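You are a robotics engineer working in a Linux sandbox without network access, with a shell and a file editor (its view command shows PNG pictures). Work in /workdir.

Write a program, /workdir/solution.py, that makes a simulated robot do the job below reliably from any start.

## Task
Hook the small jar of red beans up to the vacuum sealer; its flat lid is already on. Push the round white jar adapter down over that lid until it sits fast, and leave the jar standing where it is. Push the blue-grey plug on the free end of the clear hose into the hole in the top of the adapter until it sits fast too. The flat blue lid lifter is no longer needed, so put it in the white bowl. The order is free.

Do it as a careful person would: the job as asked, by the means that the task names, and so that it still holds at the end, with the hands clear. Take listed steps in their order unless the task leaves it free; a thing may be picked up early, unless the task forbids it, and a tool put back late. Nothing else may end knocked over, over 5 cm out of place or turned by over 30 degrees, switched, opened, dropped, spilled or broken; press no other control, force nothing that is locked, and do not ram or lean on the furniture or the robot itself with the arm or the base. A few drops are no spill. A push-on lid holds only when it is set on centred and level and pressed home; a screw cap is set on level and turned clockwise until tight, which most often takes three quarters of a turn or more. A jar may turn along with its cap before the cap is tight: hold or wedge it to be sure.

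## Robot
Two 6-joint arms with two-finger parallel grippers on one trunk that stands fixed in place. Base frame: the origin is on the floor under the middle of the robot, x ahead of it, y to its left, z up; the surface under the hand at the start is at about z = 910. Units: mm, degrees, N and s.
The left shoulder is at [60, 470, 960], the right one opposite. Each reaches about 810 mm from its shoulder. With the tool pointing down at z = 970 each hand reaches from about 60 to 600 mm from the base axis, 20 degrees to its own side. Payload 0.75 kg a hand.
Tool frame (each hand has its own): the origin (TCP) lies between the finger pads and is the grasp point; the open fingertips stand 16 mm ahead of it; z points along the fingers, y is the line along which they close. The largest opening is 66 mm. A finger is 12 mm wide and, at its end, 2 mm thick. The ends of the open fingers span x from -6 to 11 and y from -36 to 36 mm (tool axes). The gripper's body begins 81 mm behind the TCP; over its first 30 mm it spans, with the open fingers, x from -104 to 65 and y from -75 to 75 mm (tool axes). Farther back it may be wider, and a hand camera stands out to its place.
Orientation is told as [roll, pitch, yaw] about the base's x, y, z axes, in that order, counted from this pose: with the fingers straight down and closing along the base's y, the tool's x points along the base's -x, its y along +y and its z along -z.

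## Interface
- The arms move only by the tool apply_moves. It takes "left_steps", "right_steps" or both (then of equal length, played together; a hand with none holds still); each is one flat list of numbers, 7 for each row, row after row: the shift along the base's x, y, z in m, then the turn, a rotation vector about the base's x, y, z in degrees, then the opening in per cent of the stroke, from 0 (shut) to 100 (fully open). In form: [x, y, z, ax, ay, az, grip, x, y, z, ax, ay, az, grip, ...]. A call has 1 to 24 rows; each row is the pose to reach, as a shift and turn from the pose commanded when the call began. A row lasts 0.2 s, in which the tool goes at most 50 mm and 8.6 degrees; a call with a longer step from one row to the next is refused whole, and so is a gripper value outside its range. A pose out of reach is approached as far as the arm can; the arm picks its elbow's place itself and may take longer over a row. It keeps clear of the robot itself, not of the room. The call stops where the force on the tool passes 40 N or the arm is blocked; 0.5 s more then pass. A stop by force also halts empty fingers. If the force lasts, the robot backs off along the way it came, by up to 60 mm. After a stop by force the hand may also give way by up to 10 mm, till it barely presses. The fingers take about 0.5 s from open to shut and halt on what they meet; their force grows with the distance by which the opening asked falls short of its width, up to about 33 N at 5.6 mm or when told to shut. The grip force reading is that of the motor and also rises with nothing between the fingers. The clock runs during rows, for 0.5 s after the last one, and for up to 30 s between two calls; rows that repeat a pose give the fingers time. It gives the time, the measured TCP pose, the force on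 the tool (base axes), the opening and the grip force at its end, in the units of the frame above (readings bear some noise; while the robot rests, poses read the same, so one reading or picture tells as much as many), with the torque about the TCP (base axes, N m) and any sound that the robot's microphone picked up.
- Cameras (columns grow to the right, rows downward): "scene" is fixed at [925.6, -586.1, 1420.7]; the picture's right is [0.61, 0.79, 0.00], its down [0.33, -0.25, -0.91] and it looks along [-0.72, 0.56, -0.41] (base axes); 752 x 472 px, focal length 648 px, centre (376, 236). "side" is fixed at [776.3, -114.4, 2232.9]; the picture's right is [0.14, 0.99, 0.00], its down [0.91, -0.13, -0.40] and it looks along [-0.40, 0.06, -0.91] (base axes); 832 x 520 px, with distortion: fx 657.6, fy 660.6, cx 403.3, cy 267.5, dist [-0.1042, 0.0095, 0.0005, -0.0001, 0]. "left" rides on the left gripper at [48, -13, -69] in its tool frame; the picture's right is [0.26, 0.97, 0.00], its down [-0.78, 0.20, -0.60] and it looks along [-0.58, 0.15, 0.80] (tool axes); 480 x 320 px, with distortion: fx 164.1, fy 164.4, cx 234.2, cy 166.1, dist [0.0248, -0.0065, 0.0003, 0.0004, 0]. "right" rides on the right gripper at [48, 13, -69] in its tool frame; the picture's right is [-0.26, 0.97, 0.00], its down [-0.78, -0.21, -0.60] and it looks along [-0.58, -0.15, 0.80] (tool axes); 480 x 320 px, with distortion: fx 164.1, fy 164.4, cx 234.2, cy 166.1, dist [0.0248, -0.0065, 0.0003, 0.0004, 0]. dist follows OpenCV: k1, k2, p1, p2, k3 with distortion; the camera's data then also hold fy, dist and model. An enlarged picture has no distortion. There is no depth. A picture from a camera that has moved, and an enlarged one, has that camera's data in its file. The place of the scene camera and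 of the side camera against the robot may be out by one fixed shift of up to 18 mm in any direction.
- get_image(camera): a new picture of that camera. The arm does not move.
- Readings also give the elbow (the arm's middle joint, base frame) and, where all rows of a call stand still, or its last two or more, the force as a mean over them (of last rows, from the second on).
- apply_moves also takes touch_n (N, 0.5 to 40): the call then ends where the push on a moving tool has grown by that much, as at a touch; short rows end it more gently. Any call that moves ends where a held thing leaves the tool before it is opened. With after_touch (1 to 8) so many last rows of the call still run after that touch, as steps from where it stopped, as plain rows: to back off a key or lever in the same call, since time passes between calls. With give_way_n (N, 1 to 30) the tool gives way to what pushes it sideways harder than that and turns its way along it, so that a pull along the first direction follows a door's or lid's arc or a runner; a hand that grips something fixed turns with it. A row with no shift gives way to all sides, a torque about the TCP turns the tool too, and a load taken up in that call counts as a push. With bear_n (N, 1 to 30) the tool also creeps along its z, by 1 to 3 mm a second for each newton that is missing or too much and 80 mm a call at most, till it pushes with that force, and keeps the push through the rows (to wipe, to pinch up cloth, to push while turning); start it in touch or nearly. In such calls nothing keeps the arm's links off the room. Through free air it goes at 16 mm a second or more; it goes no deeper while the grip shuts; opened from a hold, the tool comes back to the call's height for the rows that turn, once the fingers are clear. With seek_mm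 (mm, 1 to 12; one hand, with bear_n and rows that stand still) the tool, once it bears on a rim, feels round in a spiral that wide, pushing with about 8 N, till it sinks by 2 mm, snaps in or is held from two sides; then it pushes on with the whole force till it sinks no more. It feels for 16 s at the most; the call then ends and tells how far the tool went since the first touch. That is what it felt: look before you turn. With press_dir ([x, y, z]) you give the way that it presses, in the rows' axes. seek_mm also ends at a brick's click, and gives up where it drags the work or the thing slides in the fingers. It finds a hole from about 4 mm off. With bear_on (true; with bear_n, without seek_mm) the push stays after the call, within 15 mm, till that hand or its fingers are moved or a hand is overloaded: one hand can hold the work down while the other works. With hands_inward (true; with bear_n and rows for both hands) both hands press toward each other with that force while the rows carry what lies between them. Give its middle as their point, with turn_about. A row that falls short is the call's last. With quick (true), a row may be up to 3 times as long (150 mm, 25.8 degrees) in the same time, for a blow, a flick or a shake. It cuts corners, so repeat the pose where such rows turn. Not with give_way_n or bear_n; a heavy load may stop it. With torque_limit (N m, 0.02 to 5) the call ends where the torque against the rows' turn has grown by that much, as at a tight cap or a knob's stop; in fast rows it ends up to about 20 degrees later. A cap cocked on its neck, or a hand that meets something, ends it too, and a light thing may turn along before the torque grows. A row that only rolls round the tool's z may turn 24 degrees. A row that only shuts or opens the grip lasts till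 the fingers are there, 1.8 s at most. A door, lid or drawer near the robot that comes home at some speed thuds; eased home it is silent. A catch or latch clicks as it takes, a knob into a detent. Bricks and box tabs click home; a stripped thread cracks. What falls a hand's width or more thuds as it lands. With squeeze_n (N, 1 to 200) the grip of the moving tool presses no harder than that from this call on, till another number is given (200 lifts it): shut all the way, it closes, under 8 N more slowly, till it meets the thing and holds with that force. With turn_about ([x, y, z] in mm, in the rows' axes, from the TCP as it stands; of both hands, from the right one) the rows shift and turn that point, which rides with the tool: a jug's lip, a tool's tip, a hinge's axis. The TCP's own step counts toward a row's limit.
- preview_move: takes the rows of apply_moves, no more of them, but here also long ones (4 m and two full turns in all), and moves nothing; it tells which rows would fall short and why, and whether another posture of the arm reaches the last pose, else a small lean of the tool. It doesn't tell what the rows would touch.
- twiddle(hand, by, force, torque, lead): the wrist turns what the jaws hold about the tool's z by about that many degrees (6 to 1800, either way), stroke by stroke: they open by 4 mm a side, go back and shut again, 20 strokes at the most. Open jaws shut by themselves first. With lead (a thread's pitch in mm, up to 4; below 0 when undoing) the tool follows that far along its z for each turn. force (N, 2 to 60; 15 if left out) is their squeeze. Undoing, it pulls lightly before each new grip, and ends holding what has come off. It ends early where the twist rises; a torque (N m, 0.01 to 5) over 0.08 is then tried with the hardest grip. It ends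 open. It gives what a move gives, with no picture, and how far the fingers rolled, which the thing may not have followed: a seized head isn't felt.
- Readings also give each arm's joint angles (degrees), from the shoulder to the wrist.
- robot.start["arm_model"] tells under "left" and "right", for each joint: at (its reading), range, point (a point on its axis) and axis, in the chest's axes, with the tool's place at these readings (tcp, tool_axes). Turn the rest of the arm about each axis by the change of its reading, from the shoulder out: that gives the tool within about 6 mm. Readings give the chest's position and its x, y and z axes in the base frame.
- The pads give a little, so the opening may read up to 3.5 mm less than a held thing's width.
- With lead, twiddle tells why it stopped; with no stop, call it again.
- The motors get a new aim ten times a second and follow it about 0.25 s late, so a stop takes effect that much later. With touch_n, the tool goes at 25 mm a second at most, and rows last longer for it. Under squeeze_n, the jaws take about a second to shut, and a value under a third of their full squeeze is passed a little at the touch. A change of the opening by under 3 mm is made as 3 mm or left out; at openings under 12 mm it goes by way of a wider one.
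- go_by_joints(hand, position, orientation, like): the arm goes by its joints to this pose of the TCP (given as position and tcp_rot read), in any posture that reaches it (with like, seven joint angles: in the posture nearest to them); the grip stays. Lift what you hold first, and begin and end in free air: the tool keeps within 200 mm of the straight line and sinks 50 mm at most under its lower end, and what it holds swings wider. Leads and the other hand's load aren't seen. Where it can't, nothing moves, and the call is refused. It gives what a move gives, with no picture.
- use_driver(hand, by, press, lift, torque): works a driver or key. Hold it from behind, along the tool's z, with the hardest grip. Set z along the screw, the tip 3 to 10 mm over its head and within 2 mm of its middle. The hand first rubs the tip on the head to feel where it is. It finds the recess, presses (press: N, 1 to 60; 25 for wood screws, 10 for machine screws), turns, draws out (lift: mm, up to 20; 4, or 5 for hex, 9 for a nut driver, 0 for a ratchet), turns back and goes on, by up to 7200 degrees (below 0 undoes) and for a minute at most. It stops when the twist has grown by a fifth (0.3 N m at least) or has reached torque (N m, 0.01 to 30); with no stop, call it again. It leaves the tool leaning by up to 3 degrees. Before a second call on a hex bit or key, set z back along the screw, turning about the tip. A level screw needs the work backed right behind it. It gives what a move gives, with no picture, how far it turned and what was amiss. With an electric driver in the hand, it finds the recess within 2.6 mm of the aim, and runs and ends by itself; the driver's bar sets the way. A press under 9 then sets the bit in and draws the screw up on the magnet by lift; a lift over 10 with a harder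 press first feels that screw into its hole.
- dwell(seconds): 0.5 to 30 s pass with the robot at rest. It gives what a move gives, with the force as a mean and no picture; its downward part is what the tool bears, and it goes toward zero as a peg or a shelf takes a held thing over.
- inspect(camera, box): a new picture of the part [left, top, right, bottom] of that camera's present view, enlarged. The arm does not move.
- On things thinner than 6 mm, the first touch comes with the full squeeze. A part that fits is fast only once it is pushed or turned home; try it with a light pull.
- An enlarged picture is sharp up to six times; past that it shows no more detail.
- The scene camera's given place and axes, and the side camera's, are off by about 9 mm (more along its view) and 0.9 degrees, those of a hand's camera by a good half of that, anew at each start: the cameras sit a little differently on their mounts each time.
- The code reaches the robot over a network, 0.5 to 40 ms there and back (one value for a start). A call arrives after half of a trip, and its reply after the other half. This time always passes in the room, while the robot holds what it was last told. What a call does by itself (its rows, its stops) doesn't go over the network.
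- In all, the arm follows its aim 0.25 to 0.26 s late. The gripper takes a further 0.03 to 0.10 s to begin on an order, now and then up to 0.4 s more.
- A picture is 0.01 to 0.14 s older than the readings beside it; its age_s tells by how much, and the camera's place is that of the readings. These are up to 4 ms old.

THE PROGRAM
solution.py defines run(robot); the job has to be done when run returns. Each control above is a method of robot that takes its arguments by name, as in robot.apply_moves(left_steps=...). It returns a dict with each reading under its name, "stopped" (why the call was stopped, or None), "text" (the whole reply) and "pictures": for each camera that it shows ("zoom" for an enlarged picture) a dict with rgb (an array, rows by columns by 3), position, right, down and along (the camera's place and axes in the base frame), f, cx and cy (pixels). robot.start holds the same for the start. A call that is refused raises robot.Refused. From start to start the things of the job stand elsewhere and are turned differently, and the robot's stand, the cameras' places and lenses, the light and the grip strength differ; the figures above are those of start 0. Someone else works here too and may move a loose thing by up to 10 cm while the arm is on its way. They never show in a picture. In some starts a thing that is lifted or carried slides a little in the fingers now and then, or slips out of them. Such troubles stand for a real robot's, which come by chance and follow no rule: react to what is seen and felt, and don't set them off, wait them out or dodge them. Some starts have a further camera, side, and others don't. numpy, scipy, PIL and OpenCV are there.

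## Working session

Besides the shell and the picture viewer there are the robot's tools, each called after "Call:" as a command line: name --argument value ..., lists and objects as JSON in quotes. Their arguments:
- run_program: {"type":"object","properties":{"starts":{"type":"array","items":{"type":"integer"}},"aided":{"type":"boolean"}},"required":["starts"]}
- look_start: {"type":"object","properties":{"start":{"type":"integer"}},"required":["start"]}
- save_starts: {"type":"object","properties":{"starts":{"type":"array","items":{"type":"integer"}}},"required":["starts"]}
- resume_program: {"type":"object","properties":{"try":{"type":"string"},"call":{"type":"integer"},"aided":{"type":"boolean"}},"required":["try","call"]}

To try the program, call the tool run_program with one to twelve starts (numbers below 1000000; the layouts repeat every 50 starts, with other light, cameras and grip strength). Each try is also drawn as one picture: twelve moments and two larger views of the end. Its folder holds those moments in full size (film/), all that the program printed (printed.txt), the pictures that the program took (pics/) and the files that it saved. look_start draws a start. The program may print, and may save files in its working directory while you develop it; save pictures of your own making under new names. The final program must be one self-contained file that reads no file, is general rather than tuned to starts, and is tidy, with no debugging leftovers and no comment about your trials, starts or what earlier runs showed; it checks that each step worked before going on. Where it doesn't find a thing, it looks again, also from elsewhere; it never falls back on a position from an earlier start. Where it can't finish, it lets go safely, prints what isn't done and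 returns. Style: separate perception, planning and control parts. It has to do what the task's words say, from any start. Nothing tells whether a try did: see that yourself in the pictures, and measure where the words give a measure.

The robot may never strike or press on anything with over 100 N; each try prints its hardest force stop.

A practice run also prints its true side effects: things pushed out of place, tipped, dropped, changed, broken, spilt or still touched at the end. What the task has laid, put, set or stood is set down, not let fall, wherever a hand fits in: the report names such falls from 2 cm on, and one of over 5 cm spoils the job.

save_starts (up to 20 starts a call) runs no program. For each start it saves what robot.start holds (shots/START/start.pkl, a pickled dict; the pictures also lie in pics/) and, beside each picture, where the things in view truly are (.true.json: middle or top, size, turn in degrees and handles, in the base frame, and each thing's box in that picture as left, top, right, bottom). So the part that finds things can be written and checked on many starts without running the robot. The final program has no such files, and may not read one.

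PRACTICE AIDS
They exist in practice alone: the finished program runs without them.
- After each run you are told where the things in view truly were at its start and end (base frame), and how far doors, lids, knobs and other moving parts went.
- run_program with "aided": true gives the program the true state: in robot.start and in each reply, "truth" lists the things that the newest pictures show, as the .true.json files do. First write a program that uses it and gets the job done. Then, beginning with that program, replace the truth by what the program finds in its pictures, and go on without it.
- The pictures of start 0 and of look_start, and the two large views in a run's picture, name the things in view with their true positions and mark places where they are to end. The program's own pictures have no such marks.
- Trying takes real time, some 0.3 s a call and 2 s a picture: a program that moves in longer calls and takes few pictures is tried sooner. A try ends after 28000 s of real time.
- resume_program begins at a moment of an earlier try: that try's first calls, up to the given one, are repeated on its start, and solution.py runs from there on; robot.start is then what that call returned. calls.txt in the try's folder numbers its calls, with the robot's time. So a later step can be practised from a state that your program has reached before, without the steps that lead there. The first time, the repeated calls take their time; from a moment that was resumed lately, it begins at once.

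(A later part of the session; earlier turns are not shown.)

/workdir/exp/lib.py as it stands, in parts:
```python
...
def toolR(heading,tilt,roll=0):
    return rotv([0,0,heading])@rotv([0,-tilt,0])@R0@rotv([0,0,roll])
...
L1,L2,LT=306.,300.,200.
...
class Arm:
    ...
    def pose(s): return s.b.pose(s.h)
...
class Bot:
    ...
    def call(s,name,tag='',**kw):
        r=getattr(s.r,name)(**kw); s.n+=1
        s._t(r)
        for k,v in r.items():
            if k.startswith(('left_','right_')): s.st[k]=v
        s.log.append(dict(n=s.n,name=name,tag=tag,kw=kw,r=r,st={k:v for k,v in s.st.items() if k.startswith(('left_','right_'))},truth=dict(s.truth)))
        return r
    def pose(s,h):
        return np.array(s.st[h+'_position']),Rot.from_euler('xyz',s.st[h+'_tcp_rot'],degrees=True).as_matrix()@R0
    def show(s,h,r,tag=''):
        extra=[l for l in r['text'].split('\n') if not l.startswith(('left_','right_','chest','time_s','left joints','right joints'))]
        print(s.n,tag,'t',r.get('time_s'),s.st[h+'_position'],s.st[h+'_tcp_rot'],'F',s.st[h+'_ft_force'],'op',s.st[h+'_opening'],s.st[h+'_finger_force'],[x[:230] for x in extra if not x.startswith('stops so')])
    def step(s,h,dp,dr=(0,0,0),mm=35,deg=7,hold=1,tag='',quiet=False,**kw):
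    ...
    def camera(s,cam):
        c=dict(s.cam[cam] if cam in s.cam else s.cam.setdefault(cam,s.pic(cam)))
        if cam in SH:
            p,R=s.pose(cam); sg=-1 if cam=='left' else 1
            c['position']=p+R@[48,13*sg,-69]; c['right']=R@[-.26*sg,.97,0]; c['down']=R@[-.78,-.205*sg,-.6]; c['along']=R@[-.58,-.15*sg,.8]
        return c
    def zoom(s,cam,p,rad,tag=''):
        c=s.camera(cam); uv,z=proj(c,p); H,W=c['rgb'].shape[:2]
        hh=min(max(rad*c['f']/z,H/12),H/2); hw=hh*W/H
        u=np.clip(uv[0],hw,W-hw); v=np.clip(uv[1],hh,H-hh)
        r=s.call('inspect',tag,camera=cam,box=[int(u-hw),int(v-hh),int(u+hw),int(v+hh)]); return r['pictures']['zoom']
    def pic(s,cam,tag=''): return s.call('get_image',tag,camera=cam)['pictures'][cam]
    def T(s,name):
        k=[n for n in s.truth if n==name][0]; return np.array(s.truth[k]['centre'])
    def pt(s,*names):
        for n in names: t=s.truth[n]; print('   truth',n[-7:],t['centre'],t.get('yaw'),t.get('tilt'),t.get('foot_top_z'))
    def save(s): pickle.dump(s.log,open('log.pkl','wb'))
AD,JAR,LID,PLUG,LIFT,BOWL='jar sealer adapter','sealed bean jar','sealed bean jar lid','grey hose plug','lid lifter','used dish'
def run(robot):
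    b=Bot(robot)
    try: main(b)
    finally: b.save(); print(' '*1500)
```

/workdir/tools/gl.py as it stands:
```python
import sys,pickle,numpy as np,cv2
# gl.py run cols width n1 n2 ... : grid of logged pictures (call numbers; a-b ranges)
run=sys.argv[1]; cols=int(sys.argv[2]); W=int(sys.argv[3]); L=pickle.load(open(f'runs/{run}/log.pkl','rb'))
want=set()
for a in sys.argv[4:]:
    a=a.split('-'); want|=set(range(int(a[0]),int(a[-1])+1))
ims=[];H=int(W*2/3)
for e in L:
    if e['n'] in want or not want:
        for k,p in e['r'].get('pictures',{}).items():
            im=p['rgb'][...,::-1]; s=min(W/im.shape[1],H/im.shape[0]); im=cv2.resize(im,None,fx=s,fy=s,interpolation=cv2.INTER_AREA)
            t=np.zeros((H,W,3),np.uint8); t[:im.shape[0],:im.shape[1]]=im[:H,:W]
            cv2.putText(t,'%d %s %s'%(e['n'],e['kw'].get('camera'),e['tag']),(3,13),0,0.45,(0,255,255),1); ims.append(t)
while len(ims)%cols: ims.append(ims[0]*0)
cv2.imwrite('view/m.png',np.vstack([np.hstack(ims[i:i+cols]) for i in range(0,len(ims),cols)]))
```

Call:
resume_program --try "011_start31" --call 125 --aided true

```text
start 31: the program ran to its end; ended at 120 s after 21 calls; force stops 0; side effects: none; picture: runs/012_start31/film.png
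truly, at the start (base frame, mm): sealed bean jar middle [375.0, 202.0, 971.0], turned -18.0 degrees; jar sealer adapter middle [367.0, 71.0, 936.0], turned 9.0 degrees; lid lifter middle [434.0, -36.0, 919.0], turned 163.0 degrees; used dish top [440.0, -229.0, 918.0], turned -34.0 degrees; sealed bean jar lid middle [375.0, 202.0, 1032.0], turned -88.0 degrees; grey hose plug middle [442.0, 339.0, 916.0], turned -78.0 degrees; used dish middle [440.0, -229.0, 944.0], turned -34.0 degrees; spare jar lid middle [545.0, -385.0, 912.0], turned -50.0 degrees; empty pint jar middle [590.0, -600.0, 971.0], turned -80.0 degrees; bent used jar lid middle [525.0, -678.0, 914.0], turned 110.0 degrees; clear hose middle [609.0, 290.0, 956.0]; top right unit drawer middle [457.0, -455.0, 781.0], slid to 0.0 (shut 0.0, open 475.0)
truly, at the end (base frame, mm): sealed bean jar middle [376.0, 202.0, 971.0], turned -18.0 degrees; jar sealer adapter middle [376.0, 202.0, 1044.0], turned 2.0 degrees; lid lifter middle [434.0, -36.0, 919.0], turned 163.0 degrees; used dish top [440.0, -229.0, 918.0], turned -34.0 degrees; grey hose plug middle [423.0, 168.0, 916.0], turned -20.0 degrees; used dish middle [440.0, -229.0, 944.0], turned -34.0 degrees; clear hose middle [616.0, 253.0, 954.0]; spare jar lid middle [545.0, -385.0, 912.0], turned -50.0 degrees; orange hose plug middle [730.0, 284.0, 989.0], turned -90.0 degrees; sealer lid middle [720.0, 144.0, 963.0], turned to -0.0 degrees (shut 0.0, open 100.0); screw band middle [685.0, 472.0, 919.0], turned -90.0 degrees; flat jar lid middle [685.0, 472.0, 912.0], turned 70.0 degrees
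truly, parts that move: top right unit drawer slides from 0 (shut) to 475 (open) mm: 0 at the start, 0 to 0 on the way, 0 at the end; sealer lid turns from 0 (shut) to 100 (open) degrees: -0 at the start, -0 to -0 on the way, -0 at the end
201.0, 1044.0] 2.0 0 [1018.0, 1071.0]
   truth ean jar [376.0, 202.0, 971.0] -18.0 0 [910.0, 1032.0]
12 bear 23 t 117.5 [360.7, 206.8, 1093.8] [32.3, -83.8, -109.0] F [-2.8, 3.2, 32.5] op 16.2 33.2 []
   truth se plug [372.0, 203.0, 1085.0] 106.0 4 [1065.0, 1105.0]
   truth adapter [376.0, 202.0, 1044.0] 2.0 0 [1018.0, 1070.0]
   truth ean jar [376.0, 202.0, 971.0] -18.0 0 [910.0, 1032.0]
16 grip t 119.0 [361.4, 206.5, 1072.0] [16.9, -81.7, -94.2] F [-3.6, -0.3, 11.7] op 40.3 0.2 []
   truth se plug [423.0, 167.0, 916.0] -102.0 90 [910.0, 922.0]
   truth adapter [376.0, 202.0, 1044.0] 2.0 0 [1018.0, 1070.0]
   truth ean jar [376.0, 202.0, 971.0] -18.0 0 [910.0, 1032.0]
18  err [  0.3   0.9 -15.5] [ 1.6  2.3 -0. ] t 120.2 [350.7, 255.7, 1073.4] [2.9, -80.0, -80.4] F [13.5, -2.8, -0.6] op 40.3 0.0 []
   truth se plug [423.0, 168.0, 916.0] -20.0 90 [910.0, 922.0]
   truth adapter [376.0, 202.0, 1044.0] 2.0 0 [1018.0, 1070.0]
   truth ean jar [376.0, 202.0, 971.0] -18.0 0 [910.0, 1032.0]
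```

```bash
cd /workdir; head -18 runs/012_start31/printed.txt | cut -c1-250;  python3 tools/gl.py 012_start31 5 360 3-40
```

```text
3 bear 3 t 105.4 [361.4, 207.1, 1094.6] [8.3, -80.7, -85.9] F [3.0, -1.6, 9.4] op 16.2 32.6 []
   truth se plug [372.0, 204.0, 1085.0] 105.0 4 [1065.0, 1105.0]
   truth adapter [375.0, 202.0, 1044.0] 2.0 0 [1018.0, 1070.0]
   truth ean jar [375.0, 202.0, 971.0] -18.0 0 [910.0, 1032.0]
6 bear 8 t 108.5 [361.5, 207.0, 1094.5] [11.3, -81.6, -88.8] F [2.9, 0.7, 14.3] op 16.2 32.6 []
   truth se plug [372.0, 204.0, 1085.0] 105.0 4 [1065.0, 1105.0]
   truth adapter [376.0, 202.0, 1044.0] 2.0 0 [1018.0, 1071.0]
   truth ean jar [375.0, 202.0, 971.0] -18.0 0 [910.0, 1032.0]
8 bear 13 t 111.5 [361.3, 207.1, 1094.4] [17.1, -82.3, -94.4] F [-2.5, 1.0, 20.6] op 16.2 33.0 []
   truth se plug [372.0, 204.0, 1085.0] 105.0 4 [1065.0, 1105.0]
   truth adapter [376.0, 202.0, 1044.0] 2.0 0 [1018.0, 1071.0]
   truth ean jar [376.0, 202.0, 971.0] -18.0 0 [910.0, 1032.0]
10 bear 18 t 114.5 [361.0, 207.1, 1094.3] [24.0, -83.0, -101.1] F [-0.4, 2.3, 26.8] op 16.2 33.4 []
   truth se plug [372.0, 204.0, 1085.0] 105.0 4 [1065.0, 1105.0]
   truth adapter [376.0, 201.0, 1044.0] 2.0 0 [1018.0, 1071.0]
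   truth ean jar [376.0, 202.0, 971.0] -18.0 0 [910.0, 1032.0]
12 bear 23 t 117.5 [360.7, 206.8, 1093.8] [32.3, -83.8, -109.0] F [-2.8, 3.2, 32.5] op 16.2 33.2 []
   truth se plug [372.0, 203.0, 1085.0] 106.0 4 [1065.0, 1105.0]
```

View /workdir/view/m.png

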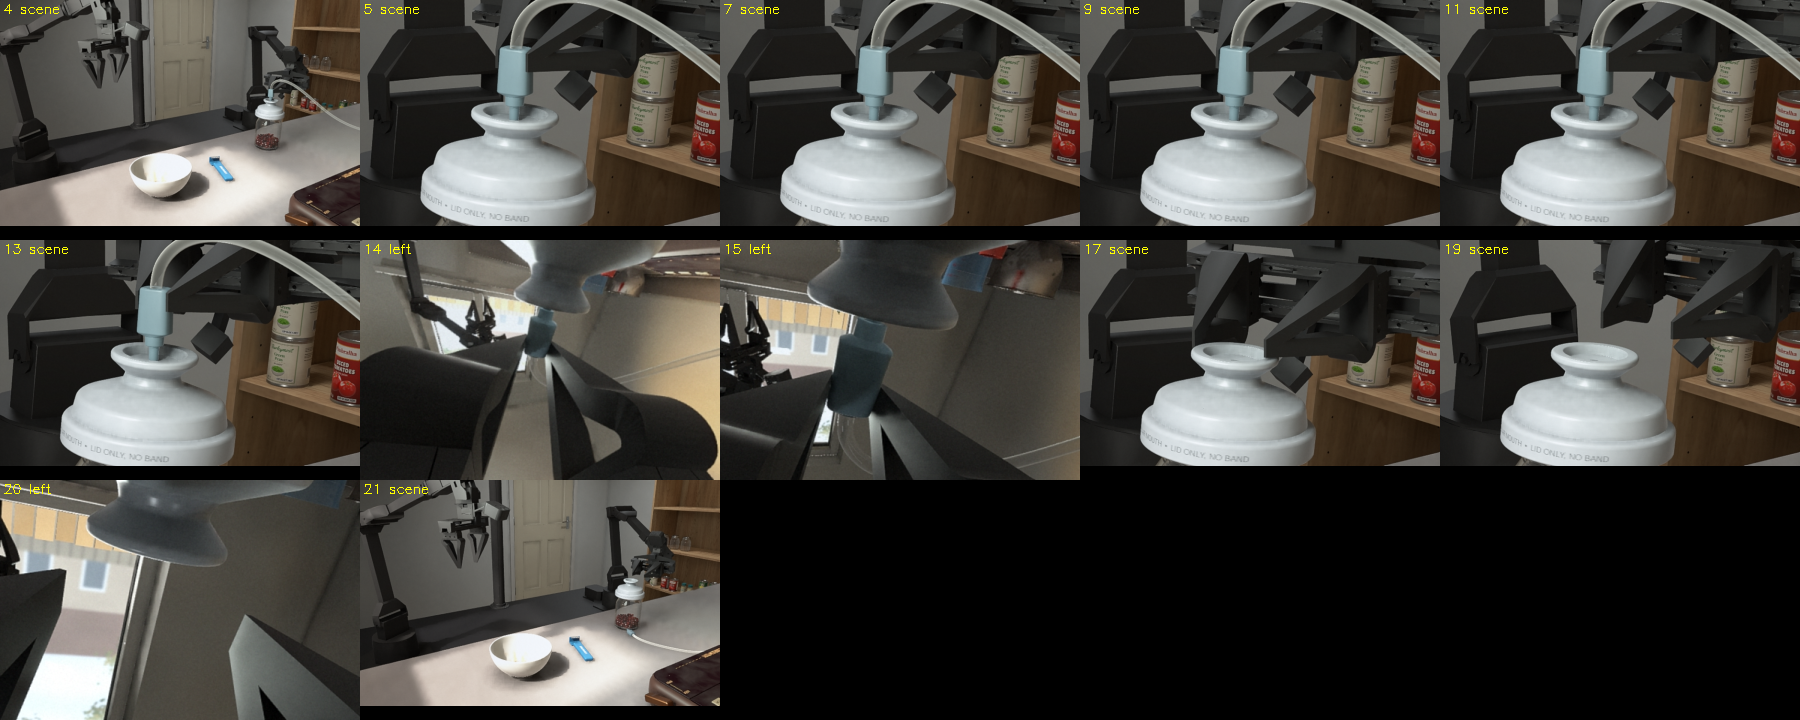

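```bash
cd /workdir; python3 - <<'E'
s=open('exp/lib.py').read()
s=s.replace("""s.st[h+'_position'],s.st[h+'_tcp_rot'],'F'""","""s.st[h+'_position'],'tilt %.1f'%np.degrees(np.arccos(-s.pose(h)[1][2,2])),'F'""").replace("x[:230]","x[:330]")
s=s.replace("print(' '*1500)","print(' '*PAD)").replace("AD,JAR,LID,","PAD=0\nAD,JAR,LID,")
open('exp/lib.py','w').write(s)
E
cat > exp/e8.py <<'E'
def main(b):
    h='left'; a=Arm(b,h); b.pic('scene'); b.grip[h]=0
    A=b.T(AD); K=A+[0,0,26]
    r=b.call('apply_moves',left_steps=[0,0,0,0,0,0,0]*12,bear_n=18,seek_mm=6,press_dir=[0,0,-1]); b.show(h,r,'seek'); b.zoom('scene',K,35); b.pt(PLUG,AD,JAR)
    for n in (20,25):
        if 'heard' in r['text']: break
        r=b.call('apply_moves',left_steps=[0,0,0,0,0,0,0]*12,bear_n=n,press_dir=[0,0,-1]); b.show(h,r,'bear %d'%n); b.zoom('scene',K,35); b.pt(PLUG,AD,JAR)
E
cat exp/lib.py exp/e8.py > solution.py
```

```text
(no output)
```

Call:
resume_program --try "011_start31" --call 125 --aided true

```text
start 31: the program ran to its end; ended at 127 s after 8 calls; force stops 0; side effects: hose grey is still touched; picture: runs/013_start31/film.png
truly, at the start (base frame, mm): sealed bean jar middle [375.0, 202.0, 971.0], turned -18.0 degrees; jar sealer adapter middle [367.0, 71.0, 936.0], turned 9.0 degrees; lid lifter middle [434.0, -36.0, 919.0], turned 163.0 degrees; used dish top [440.0, -229.0, 918.0], turned -34.0 degrees; sealed bean jar lid middle [375.0, 202.0, 1032.0], turned -88.0 degrees; grey hose plug middle [442.0, 339.0, 916.0], turned -78.0 degrees; used dish middle [440.0, -229.0, 944.0], turned -34.0 degrees; spare jar lid middle [545.0, -385.0, 912.0], turned -50.0 degrees; empty pint jar middle [590.0, -600.0, 971.0], turned -80.0 degrees; bent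 used jar lid middle [525.0, -678.0, 914.0], turned 110.0 degrees; clear hose middle [609.0, 290.0, 956.0]; top right unit drawer middle [457.0, -455.0, 781.0], slid to 0.0 (shut 0.0, open 475.0)
truly, at the end (base frame, mm): sealed bean jar middle [378.0, 203.0, 972.0], turned -18.0 degrees; jar sealer adapter middle [380.0, 203.0, 1045.0], turned 2.0 degrees; lid lifter middle [434.0, -36.0, 919.0], turned 163.0 degrees; used dish top [440.0, -229.0, 918.0], turned -34.0 degrees; grey hose plug middle [377.0, 206.0, 1086.0], turned 107.0 degrees; clear hose middle [561.0, 259.0, 1074.0]; used dish middle [440.0, -229.0, 944.0], turned -34.0 degrees; spare jar lid middle [545.0, -385.0, 912.0], turned -50.0 degrees; orange hose plug middle [730.0, 284.0, 989.0], turned -90.0 degrees; sealer lid middle [720.0, 144.0, 963.0], turned to -0.0 degrees (shut 0.0, open 100.0); vacuum sealer middle [757.0, 142.0, 944.0], turned -90.0 degrees; screw band middle [685.0, 472.0, 919.0], turned -90.0 degrees; flat jar lid middle [685.0, 472.0, 912.0], turned 70.0 degrees
truly, parts that move: top right unit drawer slides from 0 (shut) to 475 (open) mm: 0 at the start, 0 to 0 on the way, 0 at the end; sealer lid turns from 0 (shut) to 100 (open) degrees: -0 at the start, -0 to -0 on the way, -0 at the end
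2 seek t 120.6 [363.7, 210.2, 1095.1] tilt 83.1 F [-15.1, -1.1, 13.3] op 16.2 32.9 ['the left tool went since the first touch: [2.8, 3.4, 0.1]']
   truth se plug [375.0, 207.0, 1086.0] 107.0 3 [1066.0, 1106.0]
   truth adapter [378.0, 204.0, 1045.0] 2.0 1 [1018.0, 1073.0]
   truth ean jar [376.0, 203.0, 972.0] -18.0 1 [909.0, 1034.0]
5 bear 20 t 123.7 [366.3, 209.9, 1095.3] tilt 84.4 F [-3.9, -2.1, 29.3] op 16.2 33.8 []
   truth se plug [378.0, 206.0, 1086.0] 107.0 4 [1066.0, 1106.0]
   truth adapter [380.0, 203.0, 1045.0] 2.0 2 [1017.0, 1073.0]
   truth ean jar [378.0, 203.0, 972.0] -18.0 2 [909.0, 1035.0]
7 bear 25 t 126.7 [365.7, 209.9, 1095.1] tilt 85.3 F [-9.2, -1.3, 35.3] op 16.2 33.0 []
   truth se plug [377.0, 206.0, 1086.0] 107.0 5 [1066.0, 1106.0]
   truth adapter [380.0, 203.0, 1045.0] 2.0 2 [1018.0, 1073.0]
   truth ean jar [378.0, 203.0, 972.0] -18.0 2 [909.0, 1035.0]
```

```bash
cd /workdir
mkdir -p src; cat > src/p0_geom.py <<'E'
import cv2
import numpy as np
from scipy.spatial.transform import Rotation

UP = np.array([0.0, 0.0, 1.0])
TABLE = 910.0


# ---------------------------------------------------------------- geometry

def unit(v):
    v = np.asarray(v, float)
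    return v / max(np.linalg.norm(v), 1e-12)


def turn(vector):
    """Rotation matrix of a rotation vector in degrees."""
    return Rotation.from_rotvec(np.asarray(vector, float), degrees=True).as_matrix()


def turn_vector(matrix):
    return Rotation.from_matrix(matrix).as_rotvec(degrees=True)


def turn_between(a, b):
    """Smallest rotation that takes direction a to direction b."""
    return turn(unit(np.cross(a, b)) * angle_between(a, b))


def angle_between(a, b):
    return np.degrees(np.arctan2(np.linalg.norm(np.cross(a, b)), np.dot(a, b)))


def level(heading):
    """Horizontal unit vector with this heading in degrees."""
    return np.array([np.cos(np.radians(heading)), np.sin(np.radians(heading)), 0.0])


def heading_of(v):
    return np.degrees(np.arctan2(v[1], v[0]))


def flat(v):
    return np.array([v[0], v[1], 0.0])


def norm(v):
    return float(np.linalg.norm(v))


class Pose:
    """A rigid placement: origin p and axes R."""

    def __init__(self, p=(0, 0, 0), R=None):
        self.p = np.array(p, float)
        self.R = np.eye(3) if R is None else np.array(R, float)

    def __mul__(self, other):
        return Pose(self.at(other.p), self.R @ other.R)

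    def at(self, points):
        return np.asarray(points, float) @ self.R.T + self.p

    def inverse(self):
        return Pose(-self.R.T @ self.p, self.R.T)

    def moved(self, shift, rotation=None):
        return Pose(self.p + shift, self.R if rotation is None else turn(rotation) @ self.R)

    @property
    def axis(self):
        return self.R[:, 2]
E
cat > src/p1_fit.py <<'E'


# ------------------------------------------------- perception: contour fitting

class View:
    """An undistorted picture with its camera."""

    def __init__(self, picture, pose=None):
        self.rgb = picture["rgb"]
        self.f, self.centre = picture["f"], np.array([picture["cx"], picture["cy"]])
        self.pose = pose or Pose(picture["position"], Rotation.from_matrix(np.column_stack(
            [picture["right"], picture["down"], picture["along"]])).as_matrix())
        self.size = np.array(self.rgb.shape[1::-1])
        self.hidden = np.zeros(self.rgb.shape[:2], np.uint8)
        self.light = np.log(self.rgb.astype(np.float32) + 12)
        self._edge_maps = {}

    def project(self, points):
        local = (np.asarray(points, float) - self.pose.p) @ self.pose.R
        return self.centre + self.f * local[..., :2] / np.maximum(local[..., 2:], 1.0)

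    def depth(self, points):
        return (np.asarray(points, float) - self.pose.p) @ self.pose.axis

    def ray(self, pixel):
        return unit(self.pose.R @ np.append((np.asarray(pixel) - self.centre) / self.f, 1))

    def on_plane(self, pixel, height):
        ray = self.ray(pixel)
        return self.pose.p + ray * (height - self.pose.p[2]) / min(ray[2], -1e-3)

    def shows(self, pixels):
        """Which pixels lie in the picture and are not covered."""
        inside = np.all((pixels > 2) & (pixels < self.size - 3), axis=-1)
        at = np.clip(pixels, 0, self.size - 1).astype(int)
        return inside & (self.hidden[at[..., 1], at[..., 0]] == 0)

    def cover(self, points, margin=3):
        """Marks the convex solid with these corners as hiding what lies behind it."""
        points = points[self.depth(points) > 3]
        if len(points) > 2:
            hull = cv2.convexHull(np.clip(self.project(points), -2e4, 2e4).astype(np.int32))
            cv2.fillConvexPoly(self.hidden, hull, 1)
            cv2.polylines(self.hidden, [hull], True, 1, 2 * margin)

    def sample(self, image, pixels):
        pixels = pixels.astype(np.float32)
        return cv2.remap(image, pixels[..., 0], pixels[..., 1], cv2.INTER_LINEAR,
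                         borderMode=cv2.BORDER_REPLICATE)

    def edge_maps(self, cue, blur):
        """Edge evidence for 16 directions of the outward normal, widened to about blur pixels."""
        if (cue, blur) not in self._edge_maps:
            smooth = cv2.GaussianBlur(self.light, (0, 0), 0.6 + 0.25 * blur)
            gy, gx = np.gradient(smooth, axis=(0, 1))
            maps = []
            for k in range(16):
                c, s = np.float32(np.cos(k * np.pi / 8)), np.float32(np.sin(k * np.pi / 8))
                found = edge_evidence(c * gx + s * gy, c * gy - s * gx, cue)
                found = cv2.dilate(found, np.ones((blur | 1, blur | 1), np.uint8))
                found -= 0.8 * cv2.blur(found, (6 * blur + 7,) * 2)
                found[self.hidden > 0] = 0.08
                maps.append(np.pad(found[1:-1, 1:-1], 1, constant_values=0.08))
            self._edge_maps[cue, blur] = np.array(maps)
        return self._edge_maps[cue, blur]


def edge_strength(slope, cue):
    """How well a colour slope (outward, per pixel) suits a thing with this look."""
    if cue == "dark":
        return slope.mean(-1)
    if cue == "blue":
        return 3.0 * (slope[..., 0] - slope[..., 2]) + 0.15 * np.abs(slope.mean(-1))
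    return np.sqrt(np.mean(slope ** 2, axis=-1))


def edge_evidence(across, along, cue):
    """0 to 1: a clear edge that runs in the expected direction."""
    strength = edge_strength(across, cue) - 1.5 * np.abs(edge_strength(along, cue))
    strength = np.maximum(strength - 0.002, 0)
    return strength / (strength + 0.012)


class Part:
    """A convex piece of a thing. Its outline counts where keep(points, camera) holds."""

    def __init__(self, corners, cue="any", keep=None, solid=True, weight=1.0):
        self.corners = np.asarray(corners, float)
        self.cue, self.keep, self.solid, self.weight = cue, keep, solid, weight
        self.height = self.corners[:, 2].mean()


def lathe(profile, count=72):
    """Corners of the solid of revolution through these (radius, height) pairs."""
    angles = np.linspace(0, 2 * np.pi, count, endpoint=False)
    return np.concatenate([np.column_stack([r * np.cos(angles), r * np.sin(angles), np.full(count, z)])
                           for r, z in profile])


class Outline:
    """Points on the visible contours of a model (parts stacked along its z) in one view."""

    def __init__(self, view, model, pose, spacing=4.0):
        eye = pose.inverse().at(view.pose.p)
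        hulls, pieces = [], []
        for part in model:
            corners = pose.at(part.corners)
            pixels = view.project(corners)
            order = cv2.convexHull(pixels.astype(np.float32), returnPoints=False)[:, 0]
            hulls.append(pixels[order])
            if len(order) < 3 or view.depth(corners).min() < 5:
                pieces.append((np.zeros((0, 3)), np.zeros((0, 2))))
            else:
                pieces.append(self._walk(part.corners[order], pixels[order], view.depth(corners[order]), spacing))
        points, normals, cues, weights, owners = [], [], [], [], []
        for index, (part, (local, normal)) in enumerate(zip(model, pieces)):
            pixels = view.project(pose.at(local))
            seen = np.ones(len(local), bool) if part.keep is None else part.keep(local, eye)
            for other, hull in zip(model, hulls):
                if other.solid and other is not part and (other.height - part.height) * (eye[2] - part.height) > 0:
                    seen &= ~self._inside(hull, pixels)
            points.append(local[seen])
            normals.append(normal[seen])
            cues += [part.cue] * seen.sum()
            weights += [part.weight] * seen.sum()
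            owners += [index] * seen.sum()
        self.points = pose.at(np.concatenate(points))
        self.normals, self.cues = np.concatenate(normals), np.array(cues)
        self.weights, self.owners = np.array(weights), np.array(owners)
        self.pixels = view.project(self.points)

    @staticmethod
    def _walk(corners, pixels, depths, spacing):
        sides = np.roll(pixels, -1, 0) - pixels
        lengths = np.linalg.norm(sides, axis=1) + 1e-9
        ends = np.cumsum(lengths)
        count = int(np.clip(ends[-1] / spacing, 12, 400))
        steps = (np.arange(count) + 0.5) * ends[-1] / count
        side = np.searchsorted(ends, steps)
        share = 1 - (ends[side] - steps) / lengths[side]
        after = (side + 1) % len(corners)
        share = (share / depths[after] / (share / depths[after] + (1 - share) / depths[side]))[:, None]
        normals = sides[side, ::-1] * [1, -1] / lengths[side, None]
        return corners[side] * (1 - share) + corners[after] * share, normals

    @staticmethod
    def _inside(hull, pixels):
        sides = np.roll(hull, -1, 0) - hull
        normals = sides[:, ::-1] * [1, -1] / (np.linalg.norm(sides, axis=1)[:, None] + 1e-9)
        return np.all(pixels @ normals.T - np.sum(hull * normals, axis=1) < 1.0, axis=1)


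def rate_shifts(view, model, pose, shifts, blur):
    """Edge evidence for the model at each of these shifts from its pose."""
    outline = Outline(view, model, pose)
    if len(outline.points) < 8:
        return np.zeros(len(shifts))
    pick = np.unique(np.linspace(0, len(outline.points) - 1, 140).astype(int))
    bins = np.round(np.arctan2(outline.normals[pick, 1], outline.normals[pick, 0]) * 8 / np.pi).astype(int) % 16
    pixels = np.clip(np.round(view.project(outline.points[pick] + shifts[:, None])), 0, view.size - 1).astype(int)
    total = np.zeros(len(shifts))
    for cue in set(outline.cues[pick]):
        of = outline.cues[pick] == cue
        total += view.edge_maps(cue, blur)[bins[of], pixels[:, of, 1], pixels[:, of, 0]] @ outline.weights[pick][of]
    return total / outline.weights[pick].sum()


def edge_profiles(view, outline, reach):
    """Edge evidence and strength along each contour point's normal, every half pixel."""
    offsets = np.arange(-reach - 0.5, reach + 0.6, 0.5)
    smooth = cv2.GaussianBlur(view.light, (0, 0), 0.8)
    centres = outline.pixels[:, None] + offsets[None, :, None] * outline.normals[:, None]
    tangents = outline.normals[:, None, ::-1] * [1, -1]
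    strips = [view.sample(smooth, centres + k * tangents) for k in (-1.5, 0, 1.5)]
    mean = sum(strips) / 3
    across, along = mean[:, 2:] - mean[:, :-2], (strips[2] - strips[0])[:, 1:-1] / 3
    evidence, strength = np.zeros(across.shape[:2]), np.zeros(across.shape[:2])
    for cue in set(outline.cues):
        of = outline.cues == cue
        evidence[of] = edge_evidence(across[of], along[of], cue)
        strength[of] = edge_strength(across[of] * np.exp(mean[of, 1:-1].mean(-1, keepdims=True) / 1.5), cue)
    return offsets[1:-1], evidence * view.shows(centres[:, 1:-1]), strength


class Fit:
    """A fitted pose, the share of its outline that lies on edges and the share that is in view."""

    def __init__(self, pose, support=0.0, seen=0.0, spread=None):
        self.pose, self.support, self.seen, self.spread = pose, support, seen, spread


def refine(view, model, pose, prior, sigmas, reach=6.0):
    """Pulls the model onto the nearby edges; sigmas (mm and degrees, model axes) tie it to the prior."""
    axes = np.kron(np.eye(2), prior.R)
    stiffness = axes @ np.diag(1 / np.square(sigmas)) @ axes.T
    fit = Fit(pose)
    for tolerance in np.array([0.6, 0.45, 0.3, 0.2, 0.12, 0.1]) * reach + 0.3:
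        outline = Outline(view, model, pose)
        seen = view.shows(outline.pixels)
        if seen.sum() < 12:
            return Fit(pose)
        offsets, evidence, strength = edge_profiles(view, outline, int(2.5 * tolerance) + 2)
        left, middle, right = strength[:, :-2], strength[:, 1:-1], strength[:, 2:]
        peaks = evidence[:, 1:-1] * ((middle >= left) & (middle > right)) * seen[:, None]
        places = offsets[1:-1] + 0.25 * np.clip((right - left) / np.maximum(2 * middle - left - right, 1e-9), -1, 1)
        arms = outline.points - pose.p
        nudges = [np.broadcast_to(e, arms.shape) for e in np.eye(3)] + [np.radians(np.cross(e, arms)) for e in np.eye(3)]
        slopes = np.column_stack([np.sum((view.project(outline.points + 0.01 * n) - outline.pixels) * outline.normals, 1)
                                  for n in nudges]) / 0.01
        drift = np.concatenate([pose.p - prior.p, turn_vector(pose.R @ prior.R.T)])
        step, rows = np.zeros(6), np.arange(len(arms))
        for _ in range(5):
            likeness = peaks * np.exp(-0.5 * ((places - (slopes @ step)[:, None]) / tolerance) ** 2)
            best = likeness.argmax(1)
            weights = likeness[rows, best] * outline.weights * 0.3 / tolerance ** 2
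            information = slopes.T @ (slopes * weights[:, None]) + stiffness
            step = np.linalg.solve(information, slopes.T @ (weights * places[rows, best]) - stiffness @ drift)
        pose = pose.moved(step[:3], step[3:])
        support = np.minimum(likeness[rows, best] / 0.5, 1) @ outline.weights / outline.weights[seen].sum()
        fit = Fit(pose, support, seen.mean(), np.linalg.inv(information))
    return fit


def locate(view, model, priors, sigmas, across, deep, tries=3):
    """Best fit within `across` mm sideways and `deep` mm along the line of sight of any prior pose."""
    sight = priors[0].p - view.pose.p
    pixel = norm(sight) / view.f
    blur = int(np.clip(across / pixel / 18, 2, 5))
    side = unit(np.cross(sight, view.pose.R[:, 1]))
    steps = np.arange(-across, across + 1e-6, max(blur * pixel, across / 25))
    extent = max(np.ptp(np.concatenate([part.corners for part in model]), axis=0)) / 2
    depths = np.linspace(-deep, deep, 1 + 2 * min(int(deep * extent / norm(sight) / (blur * pixel) + 0.5), 5))
    a, b, c = (g.reshape(-1, 1) for g in np.meshgrid(steps, steps, depths - depths.mean()))
    shifts = a * side + b * np.cross(unit(sight), side) + c * unit(sight)
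    rated = np.array([rate_shifts(view, model, prior, shifts, blur) for prior in priors])
    best = Fit(priors[0])
    for _ in range(tries):
        which, index = np.unravel_index(rated.argmax(), rated.shape)
        start = priors[which].moved(shifts[index])
        fit = refine(view, model, start, priors[which], sigmas, reach=3.0 + blur)
        if fit.support * min(fit.seen + 0.3, 1) > best.support * min(best.seen + 0.3, 1):
            best = fit
        rated[which, np.hypot(a - a[index], b - b[index])[:, 0] < 2 * blur * pixel] = -1
    return best
E
cat > tools/dev.py <<'E'
import glob,pickle,sys,os,json,time
for f in sorted(glob.glob('/workdir/src/p*.py')): exec(compile(open(f).read(),f,'exec'))
np.set_printoptions(precision=2,suppress=True,linewidth=200)
_L={}
def log(run):
    if run not in _L: _L[run]=pickle.load(open(glob.glob(f'/workdir/runs/{run}*/log.pkl')[0],'rb'))
    return _L[run]
def entry(run,n): return [e for e in log(run) if e['n']==n][0]
def draw(view,items,sc=1.0,text='',crop=None,gain=1):
    im=cv2.resize(view.rgb[...,::-1],None,fx=sc,fy=sc,interpolation=cv2.INTER_CUBIC if sc>=1 else cv2.INTER_AREA)
    if gain!=1: im=(255*(im/255.)**(1/gain)).astype('u1')
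    for model,pose,*col in items:
        o=Outline(view,model,pose,spacing=6/sc)
        for p,s in zip(o.pixels,view.shows(o.pixels)):
            q=(p+.5)*sc-.5
            if abs(q).max()<5000: cv2.circle(im,(int(q[0]*16),int(q[1]*16)),12,(col[0] if col else (0,0,255)) if s else (0,200,0),-1,cv2.LINE_AA,4)
    if crop is not None: im=im[int(crop[1]*sc):int(crop[3]*sc),int(crop[0]*sc):int(crop[2]*sc)].copy()
    cv2.putText(im,text,(3,13),0,0.42,(0,0,0),3); cv2.putText(im,text,(3,13),0,0.42,(0,255,255),1)
    return im
def sheet(ims,cols,name='m'):
    h=max(i.shape[0] for i in ims);w=max(i.shape[1] for i in ims)
    M=np.zeros(((len(ims)+cols-1)//cols*h,cols*w,3),np.uint8)
    for k,i in enumerate(ims): M[k//cols*h:k//cols*h+i.shape[0],k%cols*w:k%cols*w+i.shape[1]]=i
    cv2.imwrite(f'/workdir/view/{name}.png',M)
E
cat > src/p2_models.py <<'E'


# --------------------------------------------------- perception: thing models

def above(height):
    return lambda points, eye: points[:, 2] > height


def seen_in_recess(points, eye):
    """Whether a point on the floor of the adapter's recess shows over the rim."""
    if eye[2] < KNOB_TOP + 1:
        return np.zeros(len(points), bool)
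    at_rim = points + (eye - points) * (KNOB_TOP - points[:, 2:]) / (eye[2] - points[:, 2:])
    return np.hypot(at_rim[:, 0], at_rim[:, 1]) < 16.0


KNOB_TOP, RECESS_FLOOR = 52.0, 46.5
SKIRT=[(44, 0), (45, 1), (45, 12), (43.5, 14)]
BODY=[(41, 14), (40.5, 24), (39, 27), (35,29.5), (14, 37)]
KNOB=[(11.5, 41), (20.5, 47.5), (21.5, 49), (21.3, 51), (20, 52)]
ADAPTER = [
    Part(lathe(SKIRT)),
    Part(lathe(BODY), keep=above(15)),
    Part(lathe(KNOB), keep=above(42)),
    Part(lathe([(3.5, RECESS_FLOOR)], 36), "dark", seen_in_recess, solid=False, weight=3.0),
]
E
cat > /tmp/a.py <<'E'
exec(open('/workdir/tools/dev.py').read())
ims=[]
for run,n in (('004',5),('012',19),('008',24),('008',7),('012',20),('008',21)):
    if run=='004':
        c=pickle.load(open('runs/004_start6/log.pkl','rb'))[4]['pictures']['zoom']; p=np.array([477,-65,910.])
    else:
        e=entry(run,n); c=e['r']['pictures']['zoom']; p=np.array(e['truth']['jar sealer adapter']['centre'])-[0,0,26]
    v=View(c); t=time.time()
    d=norm(p-v.pose.p)
    f=locate(v,ADAPTER,[Pose(p)],[15,15,15,4,4,.01],25,15)
    print(run,n,f.pose.p-p,turn_vector(f.pose.R),f.support,f.seen,time.time()-t)
    ims.append(draw(v,[(ADAPTER,f.pose)],620/v.size[0],gain=1.4))
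sheet(ims,3)
E
python3 /tmp/a.py
```

```text
004 5 [13.21 14.13  2.13] [ 0.22  0.17 -0.  ] 0.8070866889130122 1.0 0.5762059688568115
012 19 [-24.33   5.33  -4.65] [-0.29  0.93  0.  ] 0.5880996943790078 0.7973421926910299 0.4482736587524414
008 24 [ 0.41 22.14  7.82] [ 0.67  0.72 -0.  ] 0.6619573053123231 1.0 0.39406895637512207
008 7 [-1.66  0.26 -0.3 ] [-0.52  0.89  0.  ] 0.6421685546007645 0.49427480916030536 0.36105942726135254
012 20 [-16.5    1.46 -13.82] [-0.24  2.87  0.  ] 0.7661489733978487 0.33783783783783783 0.3539769649505615
008 21 [-11.17  -4.05   1.93] [-3.44  1.29 -0.  ] 0.6082243864814774 1.0 0.27688074111938477
```

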